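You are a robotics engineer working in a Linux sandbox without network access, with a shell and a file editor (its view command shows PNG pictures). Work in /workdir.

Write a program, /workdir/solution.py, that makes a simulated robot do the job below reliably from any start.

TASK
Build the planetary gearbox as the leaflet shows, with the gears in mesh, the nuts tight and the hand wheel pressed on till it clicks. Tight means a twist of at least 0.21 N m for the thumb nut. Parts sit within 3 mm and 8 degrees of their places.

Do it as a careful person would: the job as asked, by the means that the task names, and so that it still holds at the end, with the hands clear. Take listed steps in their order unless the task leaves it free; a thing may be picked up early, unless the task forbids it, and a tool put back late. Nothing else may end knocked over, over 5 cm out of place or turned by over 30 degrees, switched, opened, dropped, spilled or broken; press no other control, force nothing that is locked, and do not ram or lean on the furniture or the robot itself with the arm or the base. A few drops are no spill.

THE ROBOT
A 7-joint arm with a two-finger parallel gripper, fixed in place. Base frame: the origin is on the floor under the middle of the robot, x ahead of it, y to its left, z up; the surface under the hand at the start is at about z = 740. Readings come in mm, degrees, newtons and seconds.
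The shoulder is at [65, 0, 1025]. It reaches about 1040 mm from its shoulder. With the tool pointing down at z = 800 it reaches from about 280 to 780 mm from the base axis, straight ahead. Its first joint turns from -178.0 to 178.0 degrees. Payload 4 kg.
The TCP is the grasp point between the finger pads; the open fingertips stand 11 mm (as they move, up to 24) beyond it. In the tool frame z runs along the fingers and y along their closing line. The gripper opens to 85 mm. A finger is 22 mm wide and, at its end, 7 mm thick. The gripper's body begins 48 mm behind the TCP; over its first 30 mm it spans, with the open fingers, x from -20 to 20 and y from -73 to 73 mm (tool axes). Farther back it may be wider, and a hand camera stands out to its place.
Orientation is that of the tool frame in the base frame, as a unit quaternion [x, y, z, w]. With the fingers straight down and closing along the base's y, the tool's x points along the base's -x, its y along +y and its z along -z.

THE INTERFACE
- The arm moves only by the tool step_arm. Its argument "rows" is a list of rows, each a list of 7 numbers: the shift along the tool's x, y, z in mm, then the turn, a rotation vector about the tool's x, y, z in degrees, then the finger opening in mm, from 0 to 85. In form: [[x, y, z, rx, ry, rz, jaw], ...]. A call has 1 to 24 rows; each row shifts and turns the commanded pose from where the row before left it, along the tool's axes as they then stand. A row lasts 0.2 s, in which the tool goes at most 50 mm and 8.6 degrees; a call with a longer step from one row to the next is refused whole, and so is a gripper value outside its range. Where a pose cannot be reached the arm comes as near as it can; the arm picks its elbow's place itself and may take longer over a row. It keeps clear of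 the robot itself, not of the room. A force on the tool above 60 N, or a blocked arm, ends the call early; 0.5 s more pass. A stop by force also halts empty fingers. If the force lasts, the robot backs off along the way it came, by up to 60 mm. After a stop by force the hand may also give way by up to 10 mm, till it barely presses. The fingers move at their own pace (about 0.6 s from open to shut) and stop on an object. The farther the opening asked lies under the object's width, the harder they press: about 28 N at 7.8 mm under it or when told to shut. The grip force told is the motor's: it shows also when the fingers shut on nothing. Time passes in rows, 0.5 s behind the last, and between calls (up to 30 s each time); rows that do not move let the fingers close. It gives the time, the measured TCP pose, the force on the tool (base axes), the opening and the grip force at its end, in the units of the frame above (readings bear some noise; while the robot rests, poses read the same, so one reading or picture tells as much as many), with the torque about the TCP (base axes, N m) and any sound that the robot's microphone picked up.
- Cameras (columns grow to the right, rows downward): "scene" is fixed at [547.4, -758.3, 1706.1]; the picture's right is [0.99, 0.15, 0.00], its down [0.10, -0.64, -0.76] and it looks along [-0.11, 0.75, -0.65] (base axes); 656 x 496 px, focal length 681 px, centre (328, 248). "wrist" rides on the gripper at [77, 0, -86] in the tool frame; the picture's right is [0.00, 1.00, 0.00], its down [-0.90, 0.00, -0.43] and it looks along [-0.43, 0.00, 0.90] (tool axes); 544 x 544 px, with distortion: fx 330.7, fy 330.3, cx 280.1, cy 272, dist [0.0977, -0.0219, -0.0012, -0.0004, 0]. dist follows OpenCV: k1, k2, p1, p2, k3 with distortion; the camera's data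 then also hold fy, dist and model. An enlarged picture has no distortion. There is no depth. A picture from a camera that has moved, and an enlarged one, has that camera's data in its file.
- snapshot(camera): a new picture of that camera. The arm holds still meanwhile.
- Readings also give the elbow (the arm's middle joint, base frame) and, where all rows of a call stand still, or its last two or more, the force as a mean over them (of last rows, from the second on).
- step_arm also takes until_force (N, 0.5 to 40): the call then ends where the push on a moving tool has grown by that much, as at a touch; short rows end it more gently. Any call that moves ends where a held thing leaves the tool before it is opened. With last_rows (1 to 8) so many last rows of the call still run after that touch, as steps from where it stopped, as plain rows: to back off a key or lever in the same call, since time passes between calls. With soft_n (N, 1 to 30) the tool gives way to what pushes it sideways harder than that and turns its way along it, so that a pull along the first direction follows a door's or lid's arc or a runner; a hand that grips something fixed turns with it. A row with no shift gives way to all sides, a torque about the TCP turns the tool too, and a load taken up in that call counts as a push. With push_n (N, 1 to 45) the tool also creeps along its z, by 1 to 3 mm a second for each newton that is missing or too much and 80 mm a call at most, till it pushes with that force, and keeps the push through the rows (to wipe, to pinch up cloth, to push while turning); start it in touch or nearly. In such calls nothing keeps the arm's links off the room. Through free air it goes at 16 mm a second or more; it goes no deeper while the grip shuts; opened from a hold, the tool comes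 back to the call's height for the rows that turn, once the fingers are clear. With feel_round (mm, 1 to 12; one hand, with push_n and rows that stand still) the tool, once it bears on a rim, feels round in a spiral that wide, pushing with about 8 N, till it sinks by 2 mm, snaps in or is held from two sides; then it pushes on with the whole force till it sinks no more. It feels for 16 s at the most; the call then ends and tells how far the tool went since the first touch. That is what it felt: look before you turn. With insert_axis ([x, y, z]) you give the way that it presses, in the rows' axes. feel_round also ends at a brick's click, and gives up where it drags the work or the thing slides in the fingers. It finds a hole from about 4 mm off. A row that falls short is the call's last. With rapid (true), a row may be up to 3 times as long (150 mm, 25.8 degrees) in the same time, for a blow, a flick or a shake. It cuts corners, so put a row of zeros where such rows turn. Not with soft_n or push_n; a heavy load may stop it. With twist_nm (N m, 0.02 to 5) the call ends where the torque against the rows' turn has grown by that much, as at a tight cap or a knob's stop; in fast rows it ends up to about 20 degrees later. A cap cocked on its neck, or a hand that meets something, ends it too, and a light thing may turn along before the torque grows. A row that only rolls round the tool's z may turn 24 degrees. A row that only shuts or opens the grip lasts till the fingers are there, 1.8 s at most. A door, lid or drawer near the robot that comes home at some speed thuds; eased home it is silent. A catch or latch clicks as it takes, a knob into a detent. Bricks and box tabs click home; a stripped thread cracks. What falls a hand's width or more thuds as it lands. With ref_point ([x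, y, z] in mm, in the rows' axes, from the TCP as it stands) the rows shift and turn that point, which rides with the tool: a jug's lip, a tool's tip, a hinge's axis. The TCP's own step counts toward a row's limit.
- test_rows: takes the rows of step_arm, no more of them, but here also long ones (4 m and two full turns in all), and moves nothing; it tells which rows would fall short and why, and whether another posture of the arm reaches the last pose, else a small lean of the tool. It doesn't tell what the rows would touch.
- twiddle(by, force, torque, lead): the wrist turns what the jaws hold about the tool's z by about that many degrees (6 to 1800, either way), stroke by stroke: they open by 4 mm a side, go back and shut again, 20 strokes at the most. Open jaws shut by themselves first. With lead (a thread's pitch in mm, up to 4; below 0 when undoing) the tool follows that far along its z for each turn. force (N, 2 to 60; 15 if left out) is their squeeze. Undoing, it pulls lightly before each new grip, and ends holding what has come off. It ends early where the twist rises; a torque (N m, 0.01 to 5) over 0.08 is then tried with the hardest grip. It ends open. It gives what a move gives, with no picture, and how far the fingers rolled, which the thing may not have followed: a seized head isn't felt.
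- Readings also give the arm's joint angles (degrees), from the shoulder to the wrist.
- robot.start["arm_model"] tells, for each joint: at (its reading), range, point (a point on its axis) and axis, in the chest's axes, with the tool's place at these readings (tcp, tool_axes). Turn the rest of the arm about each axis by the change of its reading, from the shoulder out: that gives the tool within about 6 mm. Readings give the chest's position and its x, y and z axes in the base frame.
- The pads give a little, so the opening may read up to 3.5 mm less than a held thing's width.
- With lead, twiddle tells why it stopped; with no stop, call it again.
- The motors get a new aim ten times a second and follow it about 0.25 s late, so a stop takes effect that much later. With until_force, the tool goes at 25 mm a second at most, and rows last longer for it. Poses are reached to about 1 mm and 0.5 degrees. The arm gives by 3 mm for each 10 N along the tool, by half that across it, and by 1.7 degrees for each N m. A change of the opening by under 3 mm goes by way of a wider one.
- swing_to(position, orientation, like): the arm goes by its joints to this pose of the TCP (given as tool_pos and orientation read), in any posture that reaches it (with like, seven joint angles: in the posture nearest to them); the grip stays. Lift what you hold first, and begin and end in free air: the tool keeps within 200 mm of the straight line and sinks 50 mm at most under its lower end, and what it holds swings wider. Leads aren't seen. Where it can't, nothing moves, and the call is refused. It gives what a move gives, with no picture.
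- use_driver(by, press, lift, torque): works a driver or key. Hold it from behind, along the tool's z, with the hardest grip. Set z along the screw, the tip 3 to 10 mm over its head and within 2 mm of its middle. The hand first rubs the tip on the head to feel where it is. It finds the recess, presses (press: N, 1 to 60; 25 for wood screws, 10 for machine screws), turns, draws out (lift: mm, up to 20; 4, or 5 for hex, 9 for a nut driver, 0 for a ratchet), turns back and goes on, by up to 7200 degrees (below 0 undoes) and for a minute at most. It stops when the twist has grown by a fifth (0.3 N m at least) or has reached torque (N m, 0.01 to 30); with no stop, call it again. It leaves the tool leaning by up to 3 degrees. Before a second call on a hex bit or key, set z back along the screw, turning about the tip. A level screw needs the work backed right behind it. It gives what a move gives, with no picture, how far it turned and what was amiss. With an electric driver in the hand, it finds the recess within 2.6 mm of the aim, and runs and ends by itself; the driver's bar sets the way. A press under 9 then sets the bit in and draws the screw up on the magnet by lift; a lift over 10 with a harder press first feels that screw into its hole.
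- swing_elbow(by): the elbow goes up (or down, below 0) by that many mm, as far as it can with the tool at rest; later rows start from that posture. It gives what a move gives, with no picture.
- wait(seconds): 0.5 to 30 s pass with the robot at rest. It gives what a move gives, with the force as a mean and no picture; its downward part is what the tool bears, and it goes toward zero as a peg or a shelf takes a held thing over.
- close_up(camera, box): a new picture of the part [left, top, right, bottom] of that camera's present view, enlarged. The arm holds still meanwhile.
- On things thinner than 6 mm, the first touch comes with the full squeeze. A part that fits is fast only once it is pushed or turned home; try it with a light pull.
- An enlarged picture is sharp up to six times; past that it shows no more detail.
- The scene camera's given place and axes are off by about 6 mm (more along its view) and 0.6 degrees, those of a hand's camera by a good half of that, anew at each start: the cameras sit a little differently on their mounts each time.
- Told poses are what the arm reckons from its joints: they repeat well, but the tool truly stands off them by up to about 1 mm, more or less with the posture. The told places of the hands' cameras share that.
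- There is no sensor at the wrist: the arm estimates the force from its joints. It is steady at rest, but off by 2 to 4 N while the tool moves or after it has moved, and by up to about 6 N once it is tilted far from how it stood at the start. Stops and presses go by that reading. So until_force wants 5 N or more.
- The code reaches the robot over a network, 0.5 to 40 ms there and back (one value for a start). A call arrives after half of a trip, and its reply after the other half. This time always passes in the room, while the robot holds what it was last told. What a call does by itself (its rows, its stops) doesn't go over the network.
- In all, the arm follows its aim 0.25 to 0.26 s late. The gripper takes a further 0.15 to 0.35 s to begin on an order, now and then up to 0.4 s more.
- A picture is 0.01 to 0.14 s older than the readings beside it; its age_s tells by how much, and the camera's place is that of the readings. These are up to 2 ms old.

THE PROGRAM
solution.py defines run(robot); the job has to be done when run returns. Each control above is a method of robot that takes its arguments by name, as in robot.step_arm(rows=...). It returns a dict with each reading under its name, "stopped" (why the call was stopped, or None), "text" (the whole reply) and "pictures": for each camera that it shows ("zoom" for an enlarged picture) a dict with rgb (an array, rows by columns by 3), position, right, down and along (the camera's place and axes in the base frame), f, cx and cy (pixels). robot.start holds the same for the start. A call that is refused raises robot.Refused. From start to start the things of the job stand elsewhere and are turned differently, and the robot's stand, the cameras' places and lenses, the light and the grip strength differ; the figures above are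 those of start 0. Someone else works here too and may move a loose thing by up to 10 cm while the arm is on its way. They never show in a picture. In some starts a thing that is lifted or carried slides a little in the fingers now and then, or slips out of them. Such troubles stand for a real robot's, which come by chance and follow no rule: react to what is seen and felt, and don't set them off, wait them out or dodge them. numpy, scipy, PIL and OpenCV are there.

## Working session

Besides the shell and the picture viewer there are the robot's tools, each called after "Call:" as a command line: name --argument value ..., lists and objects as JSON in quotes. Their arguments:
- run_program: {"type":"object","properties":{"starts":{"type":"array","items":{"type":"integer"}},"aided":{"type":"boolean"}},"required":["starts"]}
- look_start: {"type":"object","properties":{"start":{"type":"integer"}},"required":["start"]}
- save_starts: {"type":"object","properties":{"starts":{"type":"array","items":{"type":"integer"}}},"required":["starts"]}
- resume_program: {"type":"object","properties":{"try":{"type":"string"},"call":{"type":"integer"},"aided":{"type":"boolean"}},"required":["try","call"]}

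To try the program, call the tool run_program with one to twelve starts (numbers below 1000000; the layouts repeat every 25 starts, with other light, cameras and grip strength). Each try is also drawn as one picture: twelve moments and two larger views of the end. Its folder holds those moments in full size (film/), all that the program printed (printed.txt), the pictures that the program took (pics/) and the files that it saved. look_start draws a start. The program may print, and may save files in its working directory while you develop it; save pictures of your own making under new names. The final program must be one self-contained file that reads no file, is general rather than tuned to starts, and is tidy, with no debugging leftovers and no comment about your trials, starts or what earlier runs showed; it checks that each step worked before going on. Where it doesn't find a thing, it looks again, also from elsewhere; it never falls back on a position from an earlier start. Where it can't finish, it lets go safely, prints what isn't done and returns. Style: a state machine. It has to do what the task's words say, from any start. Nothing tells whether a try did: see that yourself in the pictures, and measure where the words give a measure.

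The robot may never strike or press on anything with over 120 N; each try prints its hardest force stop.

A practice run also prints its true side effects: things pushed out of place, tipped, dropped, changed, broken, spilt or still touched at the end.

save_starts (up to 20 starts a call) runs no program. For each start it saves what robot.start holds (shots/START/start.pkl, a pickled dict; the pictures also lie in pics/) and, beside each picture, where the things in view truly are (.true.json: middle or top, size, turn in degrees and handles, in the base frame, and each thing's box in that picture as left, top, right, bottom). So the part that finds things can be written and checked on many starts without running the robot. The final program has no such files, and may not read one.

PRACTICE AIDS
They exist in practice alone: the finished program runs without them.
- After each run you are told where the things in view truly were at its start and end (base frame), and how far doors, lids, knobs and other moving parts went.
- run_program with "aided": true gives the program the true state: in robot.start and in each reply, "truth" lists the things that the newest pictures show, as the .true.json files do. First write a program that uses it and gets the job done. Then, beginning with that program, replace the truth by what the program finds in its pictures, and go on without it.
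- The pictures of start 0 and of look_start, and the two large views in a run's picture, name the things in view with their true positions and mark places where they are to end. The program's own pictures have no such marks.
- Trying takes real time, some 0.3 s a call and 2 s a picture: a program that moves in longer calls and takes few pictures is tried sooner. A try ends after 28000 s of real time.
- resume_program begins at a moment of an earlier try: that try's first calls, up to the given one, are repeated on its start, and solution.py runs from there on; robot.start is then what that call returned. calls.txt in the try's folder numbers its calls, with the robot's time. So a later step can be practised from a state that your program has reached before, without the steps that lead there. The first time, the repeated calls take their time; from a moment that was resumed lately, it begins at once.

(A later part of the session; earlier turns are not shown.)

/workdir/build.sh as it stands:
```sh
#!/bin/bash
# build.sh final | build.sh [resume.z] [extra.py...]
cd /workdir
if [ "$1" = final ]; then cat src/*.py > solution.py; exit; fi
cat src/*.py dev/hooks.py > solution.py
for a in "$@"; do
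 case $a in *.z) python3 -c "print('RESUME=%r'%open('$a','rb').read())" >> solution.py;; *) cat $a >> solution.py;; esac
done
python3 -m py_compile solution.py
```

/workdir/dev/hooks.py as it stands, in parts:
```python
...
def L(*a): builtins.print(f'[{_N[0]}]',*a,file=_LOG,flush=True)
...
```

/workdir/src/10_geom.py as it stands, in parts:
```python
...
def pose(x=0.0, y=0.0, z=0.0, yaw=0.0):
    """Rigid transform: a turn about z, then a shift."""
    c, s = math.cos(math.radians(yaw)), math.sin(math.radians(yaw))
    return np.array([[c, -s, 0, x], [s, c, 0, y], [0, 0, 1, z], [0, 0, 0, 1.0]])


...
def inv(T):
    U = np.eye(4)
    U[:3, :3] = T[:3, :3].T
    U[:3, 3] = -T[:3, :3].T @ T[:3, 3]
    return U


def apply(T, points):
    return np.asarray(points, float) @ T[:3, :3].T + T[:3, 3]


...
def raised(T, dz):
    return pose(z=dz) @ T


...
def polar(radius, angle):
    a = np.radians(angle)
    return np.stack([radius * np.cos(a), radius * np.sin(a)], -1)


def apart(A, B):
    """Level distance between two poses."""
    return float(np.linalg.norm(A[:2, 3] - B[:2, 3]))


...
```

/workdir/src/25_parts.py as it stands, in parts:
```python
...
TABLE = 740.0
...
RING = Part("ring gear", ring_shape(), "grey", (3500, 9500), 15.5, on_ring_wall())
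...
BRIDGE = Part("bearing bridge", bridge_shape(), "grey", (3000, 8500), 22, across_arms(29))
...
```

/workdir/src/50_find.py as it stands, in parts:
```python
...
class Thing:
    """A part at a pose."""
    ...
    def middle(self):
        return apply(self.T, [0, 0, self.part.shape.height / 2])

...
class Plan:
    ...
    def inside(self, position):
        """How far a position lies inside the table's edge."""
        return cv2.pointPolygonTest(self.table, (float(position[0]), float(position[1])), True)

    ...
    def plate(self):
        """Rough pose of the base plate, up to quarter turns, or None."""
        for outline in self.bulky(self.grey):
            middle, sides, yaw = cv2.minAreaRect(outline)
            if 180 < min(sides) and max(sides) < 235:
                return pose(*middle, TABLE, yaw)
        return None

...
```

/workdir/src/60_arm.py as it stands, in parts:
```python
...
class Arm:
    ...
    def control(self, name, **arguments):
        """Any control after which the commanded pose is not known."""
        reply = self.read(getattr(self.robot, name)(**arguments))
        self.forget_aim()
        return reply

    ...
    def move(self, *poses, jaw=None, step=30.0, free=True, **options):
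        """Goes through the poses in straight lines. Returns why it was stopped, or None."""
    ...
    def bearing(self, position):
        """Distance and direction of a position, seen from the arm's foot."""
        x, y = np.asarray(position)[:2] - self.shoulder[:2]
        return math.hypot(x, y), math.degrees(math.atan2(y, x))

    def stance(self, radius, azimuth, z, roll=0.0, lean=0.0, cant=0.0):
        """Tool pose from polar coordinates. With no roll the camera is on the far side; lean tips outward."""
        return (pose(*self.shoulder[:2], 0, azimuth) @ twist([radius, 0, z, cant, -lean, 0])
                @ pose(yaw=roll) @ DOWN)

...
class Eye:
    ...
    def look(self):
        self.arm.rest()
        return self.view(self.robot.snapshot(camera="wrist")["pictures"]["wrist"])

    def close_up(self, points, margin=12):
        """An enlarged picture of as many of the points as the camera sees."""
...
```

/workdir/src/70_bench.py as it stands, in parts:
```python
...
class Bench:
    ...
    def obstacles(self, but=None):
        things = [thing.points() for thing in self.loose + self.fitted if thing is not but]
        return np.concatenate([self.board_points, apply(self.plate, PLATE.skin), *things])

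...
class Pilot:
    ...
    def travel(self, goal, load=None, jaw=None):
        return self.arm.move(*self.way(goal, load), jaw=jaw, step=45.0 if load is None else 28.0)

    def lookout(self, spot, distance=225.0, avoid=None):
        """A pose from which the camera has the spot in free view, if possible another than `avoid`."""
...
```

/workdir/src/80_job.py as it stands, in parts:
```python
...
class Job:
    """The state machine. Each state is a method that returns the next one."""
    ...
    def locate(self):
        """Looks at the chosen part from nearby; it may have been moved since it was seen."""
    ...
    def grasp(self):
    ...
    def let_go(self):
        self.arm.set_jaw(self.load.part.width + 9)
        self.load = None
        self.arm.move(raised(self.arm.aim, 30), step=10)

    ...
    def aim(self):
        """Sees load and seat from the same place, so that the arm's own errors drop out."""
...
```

View /workdir/tmp/a.png

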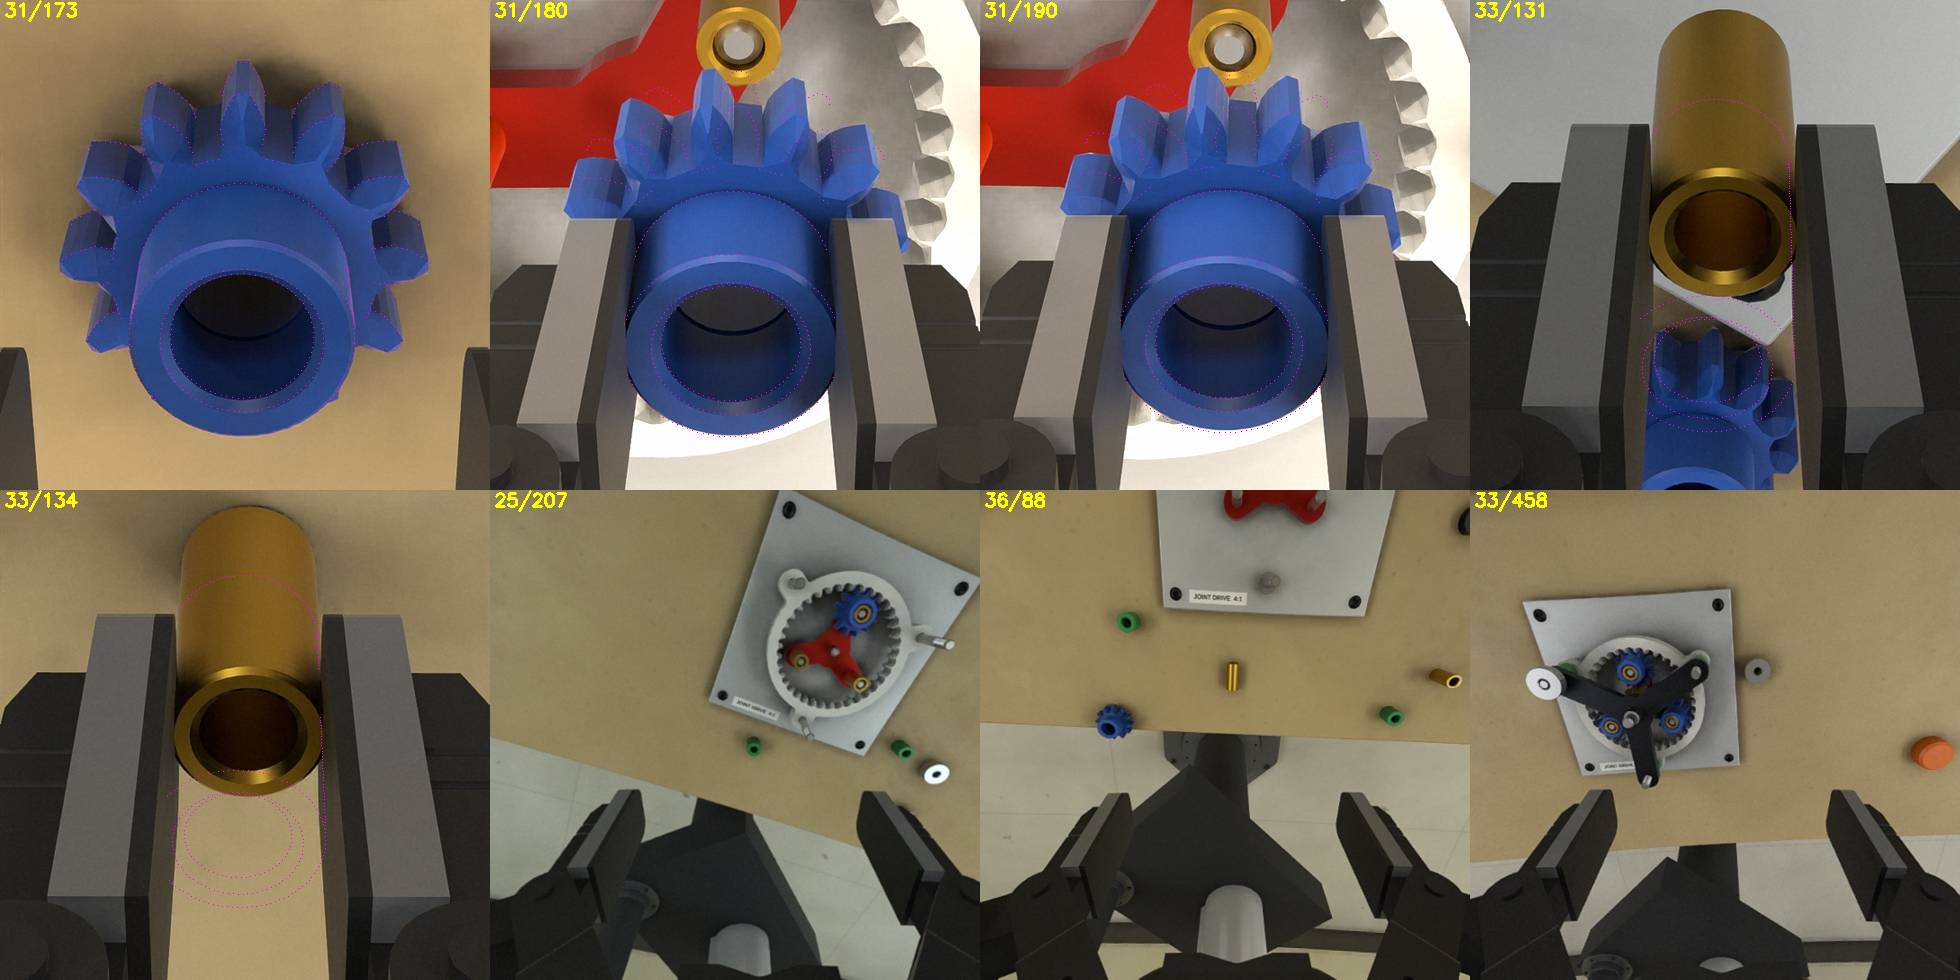

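```bash
cd /workdir && cat > dev/x2.py <<'E'
# practice only: release parts on the move and see how they land
def _choose(self):
    arm,pilot,bench=self.arm,self.pilot,self.bench
    key=int(round(bench.plate[0,3]/35.4)),int(round(bench.plate[1,3]/35.4))
    h,v={(13,9):(100,28),(12,12):(35,28),(11,13):(35,14),(15,11):(18,20)}[key]
    L('EXP',h,v)
    for thing in [t for t in bench.loose if t.part not in(RING,BRIDGE) and arm.bearing(t.middle())[0]<690]:
        self.step=next(s for s in self.steps if s.part is thing.part); self.step.setbacks=0
        self.thing=min([t for t in bench.loose if t.part is thing.part],key=lambda t:apart(t.T,thing.T))
        if self.locate().__name__!='grasp' or self.grasp().__name__!='carry':
            if self.load: self.let_go()
            continue
        p0=self.thing.T[:3,3]; pts=bench.obstacles()
        def room(a):
            q=p0[:2]+polar(70,a); return min(np.linalg.norm(pts[:,:2]-q,axis=1).min(),np.linalg.norm(pts[:,:2]-(p0[:2]+polar(130,a)),axis=1).min()+10,bench.plan.inside(q)-20,690-arm.bearing(p0[:2]+polar(150,a))[0]+60,np.abs(apply(inv(bench.plate),[*q,740])[:2]).max()-100)
        a=max(range(0,360,15),key=room)
        arm.move(raised(arm.aim,h-12))
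        d=arm.aim[:3,:3].T@np.r_[polar(v,a),0]; n=1 if v>20 else 2
        r=arm.control('step_arm',rows=[[*d.tolist(),0,0,0,arm.jaw if k<n else thing.part.width+20] for k in range(n+3)]); arm.jaw=thing.part.width+20
        self.load=None; self.robot.wait(seconds=4)
        q=np.r_[p0[:2]+polar(70,a),750]
        pilot.travel(pilot.lookout(q,330),jaw=85); self.eye.look()
        ts=[t for t in self.robot.truth if t['name']==thing.part.name and not any(o.part is thing.part and np.hypot(*(o.T[:2,3]-t['centre'][:2]))<3 for o in bench.loose)]
        if not ts: L('DROP',thing.part.name,'not in view'); continue
        t=min(ts,key=lambda t:np.linalg.norm(t['centre']-q)); c=np.array(t['centre'])
        L('DROP',thing.part.name,'room',round(room(a)),'along/across',(pose(yaw=-a)[:2,:2]@(c-p0)[:2]).round(),'z',c[2],'tilt',t['tilt'])
        if c[2]<700: continue
        if t['tilt']>5:
            rr,az=arm.bearing(c)
            for roll in (-70,0,70):
                pilot.travel(arm.stance(min(rr,680),az,TABLE+135,roll)); self.eye.look(); w=self.eye.close_up(c+np.r_[np.eye(3),-np.eye(3)]*38); L('VIEWS',w.n,json.dumps(t))
        bench.loose.append(Thing(thing.part,pose(*c[:2],TABLE)))
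    return None
import json
_choose.__name__='choose'; Job.choose=_choose
E
./build.sh dev/x2.py
```

```text
(no output)
```

Call:
run_program --starts '[51,34,30,35]' --aided true

```text
start 51: the program ran to its end; ended at 452 s after 318 calls; force stops 0; side effects: none; picture: runs/014_start51/film.png
truly, at the start (base frame, mm): planet carrier middle [285.0, 330.0, 759.0], turned -94.0 degrees; ring gear middle [339.0, 604.0, 748.0], turned 148.0 degrees; sun gear middle [142.0, 567.0, 773.0], turned 74.0 degrees; bearing bridge middle [667.0, 251.0, 744.0], turned 39.0 degrees; planet gear middle [212.0, 470.0, 755.0], turned 154.0 degrees; planet bush middle [762.0, 160.0, 755.0], turned 18.0 degrees; spacer middle [293.0, 216.0, 750.0], turned -178.0 degrees; planet gear middle [29.0, 559.0, 755.0], turned 135.0 degrees; planet bush middle [623.0, 2.0, 755.0], turned -87.0 degrees; spacer middle [221.0, 397.0, 750.0], turned 107.0 degrees; planet gear middle [205.0, 756.0, 755.0], turned 64.0 degrees; planet bush middle [640.0, -104.0, 755.0], turned 144.0 degrees; spacer middle [573.0, -86.0, 750.0], turned -151.0 degrees; thumb nut middle [823.0, 63.0, 747.0], turned 30.0 degrees; thumb nut middle [560.0, 12.0, 747.0], turned 3.0 degrees; thumb nut middle [412.0, 117.0, 747.0], turned 55.0 degrees
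truly, at the end (base frame, mm): planet carrier middle [293.0, 381.0, 759.0], turned -93.0 degrees; ring gear middle [339.0, 604.0, 748.0], turned 148.0 degrees; sun gear middle [95.0, 521.0, 773.0], turned 81.0 degrees; bearing bridge middle [667.0, 251.0, 744.0], turned 39.0 degrees; planet gear middle [157.0, 456.0, 755.0], turned 153.0 degrees; planet bush middle [762.0, 160.0, 755.0], turned 18.0 degrees; spacer middle [347.0, 171.0, 750.0], turned -177.0 degrees; planet gear middle [-20.0, 598.0, 755.0], turned 135.0 degrees; planet bush middle [612.0, -23.0, 747.0], turned -166.0 degrees; spacer middle [141.0, 406.0, 749.0], turned 100.0 degrees; planet gear middle [205.0, 756.0, 755.0], turned 64.0 degrees; planet bush middle [691.0, -54.0, 755.0], turned 154.0 degrees; spacer middle [587.0, -2.0, 749.0], turned -171.0 degrees; thumb nut middle [823.0, 63.0, 747.0], turned 30.0 degrees; thumb nut middle [504.0, -59.0, 747.0], turned -30.0 degrees; thumb nut middle [437.0, 40.0, 747.0], turned -104.0 degrees
[251] thumb nut: not recognised from nearby
[255] thumb nut: not recognised from nearby

start 34: the program ran to its end; ended at 389 s after 281 calls; force stops 0; side effects: none; picture: runs/014_start34/film.png
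truly, at the start (base frame, mm): planet carrier middle [152.0, 492.0, 759.0], turned 51.0 degrees; ring gear middle [281.0, 600.0, 748.0], turned -23.0 degrees; sun gear middle [222.0, 778.0, 773.0], turned -90.0 degrees; bearing bridge middle [570.0, 264.0, 744.0], turned -125.0 degrees; planet gear middle [49.0, 508.0, 755.0], turned 34.0 degrees; planet bush middle [503.0, 101.0, 755.0], turned 79.0 degrees; spacer middle [591.0, 70.0, 750.0], turned 101.0 degrees; planet gear middle [136.0, 699.0, 755.0], turned -11.0 degrees; planet bush middle [521.0, 525.0, 755.0], turned 47.0 degrees; spacer middle [235.0, 348.0, 750.0], turned -138.0 degrees; planet gear middle [49.0, 610.0, 755.0], turned 79.0 degrees; planet bush middle [368.0, 246.0, 755.0], turned -145.0 degrees; spacer middle [644.0, 99.0, 750.0], turned 23.0 degrees; thumb nut middle [469.0, 192.0, 747.0], turned 87.0 degrees; thumb nut middle [709.0, 135.0, 747.0], turned 118.0 degrees; thumb nut middle [806.0, 188.0, 747.0], turned -140.0 degrees
truly, at the end (base frame, mm): planet carrier middle [149.0, 565.0, 759.0], turned 50.0 degrees; ring gear middle [281.0, 600.0, 748.0], turned -23.0 degrees; sun gear middle [222.0, 778.0, 773.0], turned -90.0 degrees; bearing bridge middle [570.0, 264.0, 744.0], turned -125.0 degrees; planet gear middle [111.0, 467.0, 755.0], turned 34.0 degrees; planet bush middle [519.0, 161.0, 755.0], turned 84.0 degrees; spacer middle [504.0, 78.0, 749.0], turned 136.0 degrees; planet gear middle [136.0, 699.0, 755.0], turned -11.0 degrees; planet bush middle [521.0, 525.0, 755.0], turned 47.0 degrees; spacer middle [305.0, 318.0, 749.0], turned -94.0 degrees; planet gear middle [-16.0, 627.0, 755.0], turned 79.0 degrees; planet bush middle [397.0, 194.0, 747.0],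 turned -156.0 degrees; spacer middle [674.0, 66.0, 750.0], turned 31.0 degrees; thumb nut middle [462.0, 145.0, 754.0], turned 21.0 degrees; thumb nut middle [656.0, 121.0, 747.0], turned 129.0 degrees; thumb nut middle [806.0, 188.0, 747.0], turned -140.0 degrees

start 30: the program ran to its end; ended at 356 s after 247 calls; force stops 0; side effects: none; picture: runs/014_start30/film.png
truly, at the start (base frame, mm): planet carrier middle [139.0, 493.0, 759.0], turned 12.0 degrees; ring gear middle [263.0, 639.0, 748.0], turned -149.0 degrees; sun gear middle [-5.0, 574.0, 773.0], turned 14.0 degrees; bearing bridge middle [653.0, 348.0, 744.0], turned -4.0 degrees; planet gear middle [144.0, 867.0, 755.0], turned -13.0 degrees; planet bush middle [624.0, 64.0, 755.0], turned -95.0 degrees; spacer middle [207.0, 401.0, 750.0], turned -135.0 degrees; planet gear middle [58.0, 748.0, 755.0], turned 168.0 degrees; planet bush middle [487.0, 552.0, 755.0], turned -57.0 degrees; spacer middle [487.0, 318.0, 750.0], turned -78.0 degrees; planet gear middle [53.0, 654.0, 755.0], turned -49.0 degrees; planet bush middle [527.0, 92.0, 755.0], turned -56.0 degrees; spacer middle [511.0, 140.0, 750.0], turned 113.0 degrees; thumb nut middle [448.0, 124.0, 747.0], turned 36.0 degrees; thumb nut middle [690.0, 135.0, 747.0], turned -179.0 degrees; thumb nut middle [527.0, 514.0, 747.0], turned -32.0 degrees
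truly, at the end (base frame, mm): planet carrier middle [135.0, 539.0, 759.0], turned 12.0 degrees; ring gear middle [263.0, 639.0, 748.0], turned -149.0 degrees; bearing bridge middle [653.0, 348.0, 744.0], turned -4.0 degrees; planet bush middle [656.0, 24.0, 747.0], turned -103.0 degrees; spacer middle [232.0, 372.0, 750.0], turned -135.0 degrees; planet bush middle [487.0, 552.0, 755.0], turned -57.0 degrees; spacer middle [466.0, 290.0, 750.0], turned -76.0 degrees; planet bush middle [553.0, 118.0, 755.0], turned -64.0 degrees; spacer middle [520.0, 179.0, 750.0], turned 119.0 degrees; thumb nut middle [451.0, 128.0, 747.0], turned -24.0 degrees; thumb nut middle [655.0, 174.0, 747.0], turned 171.0 degrees; thumb nut middle [527.0, 514.0, 747.0], turned -32.0 degrees; hand wheel middle [764.0, 178.0, 749.0], turned -129.0 degrees

start 35: the program ran to its end; ended at 354 s after 243 calls; force stops 0; side effects: none; picture: runs/014_start35/film.png
truly, at the start (base frame, mm): planet carrier middle [315.0, 419.0, 759.0], turned -30.0 degrees; ring gear middle [446.0, 601.0, 748.0], turned -81.0 degrees; sun gear middle [193.0, 639.0, 773.0], turned -177.0 degrees; bearing bridge middle [730.0, 222.0, 744.0], turned 50.0 degrees; planet gear middle [228.0, 359.0, 755.0], turned 5.0 degrees; planet bush middle [389.0, 213.0, 755.0], turned 109.0 degrees; spacer middle [659.0, 70.0, 750.0], turned 111.0 degrees; planet gear middle [252.0, 503.0, 755.0], turned 110.0 degrees; planet bush middle [888.0, 323.0, 755.0], turned -9.0 degrees; spacer middle [578.0, 67.0, 750.0], turned -132.0 degrees; planet gear middle [416.0, 788.0, 755.0], turned 114.0 degrees; planet bush middle [565.0, 180.0, 755.0], turned -42.0 degrees; spacer middle [797.0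, 108.0, 750.0], turned -53.0 degrees; thumb nut middle [636.0, 121.0, 747.0], turned -137.0 degrees; thumb nut middle [766.0, 50.0, 747.0], turned -45.0 degrees; thumb nut middle [511.0, 146.0, 747.0], turned -42.0 degrees
truly, at the end (base frame, mm): ring gear middle [446.0, 601.0, 748.0], turned -81.0 degrees; bearing bridge middle [730.0, 222.0, 744.0], turned 50.0 degrees; spacer middle [704.0, 33.0, 750.0], turned 113.0 degrees; planet bush middle [888.0, 323.0, 755.0], turned -9.0 degrees; spacer middle [642.0, 22.0, 750.0], turned -126.0 degrees; planet gear middle [416.0, 788.0, 755.0], turned 114.0 degrees; planet bush middle [581.0, 119.0, 747.0], turned -116.0 degrees; spacer middle [797.0, 108.0, 750.0], turned -53.0 degrees; thumb nut middle [601.0, 63.0, 747.0], turned -138.0 degrees; thumb nut middle [766.0, 50.0, 747.0], turned -45.0 degrees; thumb nut middle [529.0, 204.0, 747.0], turned -53.0 degrees; hand wheel middle [708.0, -34.0, 749.0], turned -135.0 degrees
[141] thumb nut: no longer where it was
```

```bash
cd /workdir && grep -hE "EXP|DROP" runs/014_*/dev.log
```

```text
[51] EXP 35 14
[69] DROP planet bush room 56 along/across [37.  0.] z 755.0 tilt 0
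[86] DROP spacer room 78 along/across [40.  2.] z 750.0 tilt 0
[103] DROP thumb nut room 65 along/across [ 4. -3.] z 747.0 tilt 180
[132] DROP spacer room 79 along/across [35. -4.] z 750.0 tilt 0
[149] DROP spacer room 55 along/across [38. -3.] z 750.0 tilt 0
[166] DROP planet carrier room 71 along/across [54.  6.] z 759.0 tilt 0
[183] DROP sun gear room 41 along/across [48.  2.] z 773.0 tilt 0
[200] DROP planet gear room 67 along/across [45.  0.] z 755.0 tilt 0
[218] DROP planet bush room 93 along/across [51.  8.] z 747.0 tilt 90
[247] DROP thumb nut room 82 along/across [52. -4.] z 747.0 tilt 0
[45] EXP 35 28
[63] DROP planet bush room 44 along/across [62. -1.] z 755.0 tilt 0
[80] DROP hand wheel not in view
[97] DROP spacer room 62 along/across [85. 15.] z 749.0 tilt 90
[126] DROP planet bush room 45 along/across [61. -0.] z 747.0 tilt 90
[155] DROP thumb nut room 40 along/across [47. -6.] z 754.0 tilt 90
[184] DROP spacer room 55 along/across [76.  9.] z 749.0 tilt 90
[213] DROP planet carrier room 70 along/across [78.  9.] z 759.0 tilt 0
[230] DROP planet gear room 41 along/across [74. -4.] z 755.0 tilt 0
[247] DROP planet gear room 61 along/across [67.  1.] z 755.0 tilt 0
[264] DROP spacer room 61 along/across [45. -1.] z 750.0 tilt 0
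[281] DROP thumb nut room 52 along/across [54.  0.] z 747.0 tilt 0
[45] EXP 18 20
[63] DROP spacer room 37 along/across [78. 13.] z 750.0 tilt 0
[80] DROP planet carrier room 60 along/across [60. -2.] z 759.0 tilt 0
[97] DROP planet bush room 51 along/across [62. 16.] z 747.0 tilt 90
[126] DROP planet bush room 41 along/across [73.  4.] z 747.0 tilt 90
[158] DROP planet gear room 79 along/across [70.  0.] z 755.0 tilt 0
[175] DROP planet gear room 44 along/across [56.  6.] z 755.0 tilt 0
[192] DROP sun gear room 101 along/across [90. -1.] z 773.0 tilt 0
[209] DROP thumb nut room 48 along/across [68. -1.] z 747.0 tilt 0
[226] DROP hand wheel not in view
[243] DROP spacer room 35 along/across [59.  5.] z 750.0 tilt 0
[45] EXP 100 28
[63] DROP spacer room 30 along/across [84.  7.] z 749.0 tilt 90
[92] DROP thumb nut room 84 along/across [-55.  71.] z 747.0 tilt 180
[121] DROP thumb nut room 72 along/across [ 62. -53.] z 747.0 tilt 180
[150] DROP planet carrier room 65 along/across [54. -4.] z 759.0 tilt 0
[167] DROP spacer room 57 along/across [ 70. -11.] z 750.0 tilt 0
[184] DROP planet gear room 85 along/across [56. -1.] z 755.0 tilt 0
[201] DROP spacer room 56 along/across [ 11. -78.] z 749.0 tilt 90
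[230] DROP planet gear room 80 along/across [ 62. -10.] z 755.0 tilt 0
[247] DROP sun gear room 87 along/across [62. 15.] z 773.0 tilt 0
[272] DROP hand wheel not in view
[289] DROP planet bush room 66 along/across [72. -2.] z 755.0 tilt 0
[306] DROP planet bush room 64 along/across [25. -9.] z 747.0 tilt 90
```

```bash
cd /workdir && wc -l src/* && cat build.sh lg.sh && cat src/10_geom.py src/20_shape.py src/25_parts.py
```

```text
   83 src/10_geom.py
  123 src/20_shape.py
  182 src/25_parts.py
  112 src/30_view.py
   84 src/40_fit.py
  186 src/50_find.py
  151 src/60_arm.py
  205 src/70_bench.py
  319 src/80_job.py
 1445 total
#!/bin/bash
# build.sh final | build.sh [resume.z] [extra.py...]
cd /workdir
if [ "$1" = final ]; then cat src/*.py > solution.py; exit; fi
cat src/*.py dev/hooks.py > solution.py
for a in "$@"; do
 case $a in *.z) python3 -c "print('RESUME=%r'%open('$a','rb').read())" >> solution.py;; *) cat $a >> solution.py;; esac
done
python3 -m py_compile solution.py
#!/bin/bash
# lg.sh RUNPREFIX from to
awk -F'[][]' -v a=$2 -v b=$3 '$2>=a && $2<=b' /workdir/runs/$1*/dev.log | grep -v "wait \['mean force[^']*'\]$" | sed -E "s/ M \[[^]]*\]//; s/ t=[0-9.]*//; s/mean force: \[[^]]*\]//; s/'until_force'/uf/; s/ +/ /g" | if [ -z "$4" ]; then sed -E 's/ q \[[^]]*\]//'; else cat; fi | cut -c1-260
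import itertools
import math

import cv2
import numpy as np
from scipy.optimize import least_squares
from scipy.spatial.transform import Rotation

# ---------------------------------------------------------------- poses


def pose(x=0.0, y=0.0, z=0.0, yaw=0.0):
    """Rigid transform: a turn about z, then a shift."""
    c, s = math.cos(math.radians(yaw)), math.sin(math.radians(yaw))
    return np.array([[c, -s, 0, x], [s, c, 0, y], [0, 0, 1, z], [0, 0, 0, 1.0]])


def twist(six):
    """Rigid transform from a shift and a rotation vector in degrees."""
    T = np.eye(4)
    T[:3, :3] = Rotation.from_rotvec(np.radians(six[3:6])).as_matrix()
    T[:3, 3] = six[:3]
    return T


def untwist(T):
    return np.r_[T[:3, 3], Rotation.from_matrix(T[:3, :3]).as_rotvec(degrees=True)]


def inv(T):
    U = np.eye(4)
    U[:3, :3] = T[:3, :3].T
    U[:3, 3] = -T[:3, :3].T @ T[:3, 3]
    return U


def apply(T, points):
    return np.asarray(points, float) @ T[:3, :3].T + T[:3, 3]


def placed(T, position):
    U = T.copy()
    U[:3, 3] = position
    return U


def raised(T, dz):
    return pose(z=dz) @ T


def blend(A, B, share):
    """The pose that lies this share of the straight way from A to B."""
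    return A @ twist(share * untwist(inv(A) @ B))


def yaw_of(T):
    return math.degrees(math.atan2(T[1, 0], T[0, 0]))


def tilt_of(T):
    return math.degrees(math.acos(np.clip(T[2, 2], -1, 1)))


def wrap(angle, period=360.0):
    return (angle + period / 2) % period - period / 2


def polar(radius, angle):
    a = np.radians(angle)
    return np.stack([radius * np.cos(a), radius * np.sin(a)], -1)


def apart(A, B):
    """Level distance between two poses."""
    return float(np.linalg.norm(A[:2, 3] - B[:2, 3]))


def unit(v):
    return v / np.maximum(np.linalg.norm(v, axis=-1, keepdims=True), 1e-9)


DOWN = np.diag([1.0, -1.0, -1.0, 1.0])

# ---------------------------------------------------------------- shapes


class Shape:
    """A part as a stack of discs and slabs on z = 0, with the edges that a camera sees on it."""

    def __init__(self, radius, period=0, spacing=0.8):
        self.radius, self.period, self.spacing = radius, period, spacing
        self.scale = min(10.0, 600.0 / radius)
        self.half = int(radius * self.scale) + 8
        self.heights = np.zeros((2 * self.half + 1,) * 2, np.float32)
        self.points, self.tangents, self.barrels, self.prisms = [], [], [], []

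    def paint(self, outline, height, cut=False):
        mask = np.zeros(self.heights.shape, np.uint8)
        cv2.fillPoly(mask, [np.round((outline * self.scale + self.half) * 16).astype(np.int32)], 1, shift=4)
        choose = np.minimum if cut else np.maximum
        self.heights[mask > 0] = choose(self.heights[mask > 0], height)

    def edge(self, line, z=None, closed=True):
        line = np.asarray(line, float)
        line = line if z is None else np.c_[line, np.full(len(line), z)]
        points, tangents = resampled(np.r_[line, line[:1]] if closed else line, self.spacing)
        self.points.append(points)
        self.tangents.append(tangents)

    def slab(self, outline, z0, z1, foot=True, top=True):
        outline = np.asarray(outline, float)
        self.paint(outline, z1)
        self.prisms.append((outline, z0, z1))
        for z, wanted in ((z0, foot), (z1, top)):
            if wanted:
                self.edge(outline, z)

    def disc(self, radius, z0, z1, at=(0, 0), bevel=(0, 0), foot=True):
        inset, drop = bevel
        self.slab(circle(radius, at), z0, z1 - drop, foot)
        self.barrels.append((np.asarray(at, float), radius, z0, z1 - drop))
        if inset:
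            self.paint(circle(radius - inset / 2, at), z1 - drop / 2)
            self.slab(circle(radius - inset, at), z1 - drop, z1, foot=False)

    def bore(self, radius, z1, at=(0, 0), bevel=0.0):
        self.paint(circle(radius, at), 0, cut=True)
        self.edge(circle(radius, at), z1 - bevel)
        if bevel:
            self.paint(circle(radius + bevel, at), z1 - bevel, cut=True)
            self.edge(circle(radius + bevel, at), z1)

    def finish(self):
        self.points, self.tangents = np.concatenate(self.points), np.concatenate(self.tangents)
        self.height = float(self.heights.max())
        self.skin = np.concatenate([np.c_[rim, np.full(len(rim), z)] for outline, z0, z1 in self.prisms
                                    for rim in [resampled(np.r_[outline, outline[:1]], 3.0)[0]]
                                    for z in np.linspace(z0, z1, math.ceil((z1 - z0) / 6) + 1)])
        self.core = cv2.erode(self.heights, cv2.getStructuringElement(cv2.MORPH_ELLIPSE, (5, 5)))
        return self

    def height_at(self, xy):
        cell = np.clip(np.round(xy * self.scale).astype(int) + self.half, 0, 2 * self.half)
        return self.core[cell[..., 1], cell[..., 0]]

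    def hides(self, points, eye):
        """Which points this shape hides from the eye, all in the shape's frame."""
        ray = unit(eye - points)
        ray = np.where(np.abs(ray) < 1e-6, 1e-6, ray)
        low = ([-self.radius, -self.radius, 0] - points) / ray
        high = ([self.radius, self.radius, self.height] - points) / ray
        enter = np.maximum(np.minimum(low, high).max(1), 0.3)
        leave = np.maximum(low, high).min(1)
        hidden = np.zeros(len(points), bool)
        cross = np.flatnonzero(leave > enter)
        if len(cross):
            share = np.linspace(0, 1, 90) ** 1.4
            reach = enter[cross, None] + (leave - enter)[cross, None] * share
            probe = points[cross, None] + reach[..., None] * ray[cross, None]
            inside = (probe[..., 2] > 0.1) & (probe[..., 2] < self.height_at(probe[..., :2]) - 0.1)
            hidden[cross] = inside.any(1)
        return hidden

    def edges(self, eye):
        """Points and directions of the edges in sight of the eye."""
        points, tangents = [self.points], [self.tangents]
        for at, radius, z0, z1 in self.barrels:
            away = eye[:2] - at
            if np.hypot(*away) > 2 * radius and z1 - z0 > self.spacing:
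                z = np.arange(z0 + self.spacing / 2, z1, self.spacing)
                graze = math.degrees(math.acos(radius / np.hypot(*away)))
                for side in (-graze, graze):
                    xy = at + polar(radius, math.degrees(math.atan2(away[1], away[0])) + side)
                    points.append(np.c_[np.tile(xy, (len(z), 1)), z])
                    tangents.append(np.tile([0, 0, 1.0], (len(z), 1)))
        points, tangents = np.concatenate(points), np.concatenate(tangents)
        keep = ~self.hides(points, eye) & (np.abs((unit(eye - points) * tangents).sum(1)) < 0.97)
        return points[keep], tangents[keep]


def resampled(line, spacing):
    """Evenly spaced points on a broken line, and its direction at each."""
    steps = np.diff(line, axis=0)
    run = np.r_[0, np.cumsum(np.linalg.norm(steps, axis=1))]
    count = max(1, round(run[-1] / spacing))
    at = (np.arange(count) + 0.5) * run[-1] / count
    return np.stack([np.interp(at, run, column) for column in line.T], 1), unit(steps[np.searchsorted(run, at) - 1])


def circle(radius, at=(0, 0)):
    return polar(radius, np.arange(0, 360, 5.0)) + at


def around(piece, count):
    """A piece of outline, repeated round the z axis."""
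    piece = np.asarray(piece, float)
    size = piece.shape[1]
    return np.concatenate([piece @ pose(yaw=360 / count * k)[:size, :size].T for k in range(count)])


def star(hub, half_width, length):
    """Outline of a round hub with three round-ended arms, the first along x."""
    root = math.degrees(math.asin(half_width / hub))
    tip = polar(half_width, np.linspace(-90, 90, 25)) + (length, 0)
    return around(np.r_[tip, polar(hub, np.linspace(root, 120 - root, 40))], 3)


# ---------------------------------------------------------------- the gearbox (mm; heights above the table)

TABLE = 740.0
PLATE_TOP, CARRIER_SEAT, GEAR_SEAT, STUD_TOP = 10.0, 12.3, 21.5, 81.0
STUD_CIRCLE, PIN_CIRCLE = 74.0, 36.0
STUDS, PINS = (60, 300, 180), (0, 120, 240)
THREAD_PITCH = 1.25


def plate_shape():
    shape = Shape(104, 360, spacing=1.5)
    shape.slab(around([[99.8, 99.8]], 4), 0, PLATE_TOP - 0.2, foot=False)
    for at in around([[87, 87]], 4):
        shape.disc(5.8, PLATE_TOP, PLATE_TOP + 0.9, at, foot=False)
    for at in polar(STUD_CIRCLE, STUDS):
        shape.disc(9, PLATE_TOP, GEAR_SEAT, at)
        shape.disc(3.95, GEAR_SEAT, STUD_TOP, at, bevel=(1, 1.5), foot=False)
    shape.disc(12.2, PLATE_TOP, CARRIER_SEAT - 0.6)
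    shape.disc(3.95, CARRIER_SEAT, 34, bevel=(1.2, 1.5), foot=False)
    return shape.finish()


def carrier_shape():
    shape = Shape(47, 120)
    shape.slab(star(18, 11, PIN_CIRCLE), 0, 9)
    for at in polar(PIN_CIRCLE, PINS):
        shape.disc(4, 9, 38, at, bevel=(1.5, 1.5), foot=False)
    shape.bore(4.25, 9)
    return shape.finish()


def bridge_shape():
    shape = Shape(85, 120, spacing=1.0)
    shape.slab(star(18, 11, STUD_CIRCLE), 0, 9)
    for at in polar(STUD_CIRCLE, PINS):
        shape.bore(4.35, 9, at)
    shape.bore(7.5, 9)
    return shape.finish()


def ring_shape():
    """Its lugs lie at 0, 120 and 240 degrees, each in line with a gap between two teeth."""
    shape = Shape(85, 120, spacing=1.0)
    shape.slab(star(66, 11, STUD_CIRCLE), 0, 16)
    for at in polar(STUD_CIRCLE, PINS):
        shape.bore(4.3, 16, at)
    shape.paint(circle(53), 0, cut=True)
    for root in around(polar(57.2, [-1.5, 1.5]), 36).reshape(36, 2, 2):
        shape.edge(root, 16, closed=False)
    return shape.finish()


def pinion():
    """Twelve teeth, one along x; their ends are pointed, so the full profile spans 3 to 13 mm."""
    shape = Shape(20.5, 30, spacing=0.6)
    flank = np.array([[14.4, 2.1], [16.5, 2.45], [18.5, 1.85], [20.45, 0.75]])
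    teeth = around(np.r_[flank * (1, -1), flank[::-1]], 12)
    shape.slab(teeth, 3.1, 13.1, foot=False, top=False)
    shape.slab(circle(14.6), 0, 16.2, foot=False, top=False)
    for tooth, z in itertools.product(teeth.reshape(12, -1, 2), (3.1, 13.1)):
        shape.edge(tooth, z, closed=False)
    for root in around(polar(14.6, [9, 21]), 12).reshape(12, 2, 2):
        shape.edge(root, 16.2, closed=False)
    return shape


def planet_shape():
    shape = pinion()
    shape.disc(11.5, 16.2, 29.8)
    shape.bore(7.33, 30, bevel=1.0)
    return shape.finish()


def sun_shape():
    shape = pinion()
    shape.disc(7, 16.2, 55.5, bevel=(1, 1), foot=False)
    shape.disc(5, 55.5, 67, bevel=(1.2, 1.2), foot=False)
    return shape.finish()


def tube_shape(radius, height, bore):
    shape = Shape(radius, spacing=0.4)
    shape.disc(radius, 0.4, height - 0.4)
    shape.bore(bore, height, bevel=0.9)
    return shape.finish()


def nut_shape():
    shape = Shape(14, spacing=0.5)
    shape.disc(13.65, 3.5, 13.8)
    shape.bore(4.3, 13.8, bevel=0.85)
    return shape.finish()


def wheel_shape():
    shape = Shape(19.5, spacing=0.6)
    shape.disc(19.25, 0, 19.3, bevel=(3.05, 3.1))
    return shape.finish()


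class Part:
    """A kind of part: its look, and where the fingers take it.

    A pinch is a frame between the fingertips, at the lowest height they may have; they close along its y."""

    def __init__(self, name, shape, paint, area, width, pinches):
        self.name, self.shape, self.paint, self.area = name, shape, paint, area
        self.width, self.pinches = width, pinches


def all_round(z):
    return [pose(z=z, yaw=yaw) for yaw in range(0, 360, 15)]


def across_arms(radius):
    """On each of three arms, with the hub on the camera's side."""
    return [pose(yaw=yaw) @ pose(radius, 0, 1.5, 180) for yaw in PINS]


def on_ring_wall():
    """Over a tooth, where the inner finger passes between stud and planet pin."""
    return [pose(yaw=lug + tooth) @ pose(58.2, 0, 1.5, side)
            for lug in PINS for tooth in (-25, 25) for side in (-90, 90)]


PLATE = plate_shape()
CARRIER = Part("planet carrier", carrier_shape(), "red", (1200, 4500), 22, across_arms(28))
BUSH = Part("planet bush", tube_shape(7, 30, 4.3), "gold", (50, 700), 14, all_round(9))
RING = Part("ring gear", ring_shape(), "grey", (3500, 9500), 15.5, on_ring_wall())
PLANET = Part("planet gear", planet_shape(), "blue", (450, 2000), 23, all_round(17.7))
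SUN = Part("sun gear", sun_shape(), "gold", (450, 1900), 14, all_round(33))
SPACER = Part("spacer", tube_shape(9, 20, 4.45), "green", (110, 750), 18, all_round(3))
BRIDGE = Part("bearing bridge", bridge_shape(), "grey", (3000, 8500), 22, across_arms(29))
NUT = Part("thumb nut", nut_shape(), "grey", (220, 1000), 27.5, all_round(3))
WHEEL = Part("hand wheel", wheel_shape(), "orange", (500, 2100), 38.5, all_round(3))
PARTS = (RING, BRIDGE, CARRIER, SUN, PLANET, WHEEL, SPACER, BUSH, NUT)


# ---------------------------------------------------------------- the hand


def fingertip(opening):
    """How far the fingertips stand beyond the TCP; the fingers swing on links."""
    return math.sqrt(57.5 ** 2 - (opening / 2 - 5.7) ** 2) - 33.0


class Hand:
    """Gripper, wrist and camera as boxes in the tool frame."""

    def __init__(self, opening):
        y, tip = opening / 2, fingertip(opening)
        finger = [(-11, 11, y, y + 7, tip - 38, tip), (-8, 8, y + 7, y + 13, tip - 40, tip - 7),
                  (-19.5, 19.5, y + 0.5, y + 16, tip - 72, tip - 37), (-14, 14, y, y + 31, tip - 58, tip - 44),
                  (-14, 14, y, y / 2 + 48, tip - 72, tip - 58)]
        body = [(-20, 20, -73, 73, -85, -48), (-46, 46, -46, 46, -330, -78), (-66, -38, -25, 25, -135, -78)]
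        camera = [(40, 100, -25, 25, -125, -68), (40, 85, -46, 46, -190, -125)]
        mirrored = [(x0, x1, -y1, -y0, z0, z1) for x0, x1, y0, y1, z0, z1 in finger]
        boxes = np.array(finger + mirrored + body + camera, float)
        self.low, self.high = boxes[:, ::2], boxes[:, 1::2]
        self.in_view = 2 * len(finger) + 1
        self.prisms = [(np.array([[x0, y0], [x1, y0], [x1, y1], [x0, y1]]), z0, z1)
                       for x0, x1, y0, y1, z0, z1 in boxes[:self.in_view]]

    def hides(self, points, eye):
        ray = (points - eye)[:, None]
        ray = np.where(np.abs(ray) < 1e-6, 1e-6, ray)
        low, high = (self.low[:self.in_view] - 0.4 - eye) / ray, (self.high[:self.in_view] + 0.4 - eye) / ray
        enter, leave = np.minimum(low, high).max(2), np.maximum(low, high).min(2)
        return ((enter < leave) & (enter < 1) & (leave > 0)).any(1)

    def clearance(self, tool, points):
        """Least distance from the hand at this pose to any of the points."""
        local = apply(inv(tool), points)
        local = local[(np.abs(local[:, :2]) < 140).all(1) & (local[:, 2] < 60), None]
        outside = np.maximum(np.maximum(self.low - local, local - self.high), 0)
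        return float(np.sqrt((outside ** 2).sum(2).min(initial=40.0 ** 2)))

    def lowest(self, tool):
        down = tool[2, :3]
        return float(tool[2, 3] + np.minimum(self.low * down, self.high * down).sum(1).min())
```

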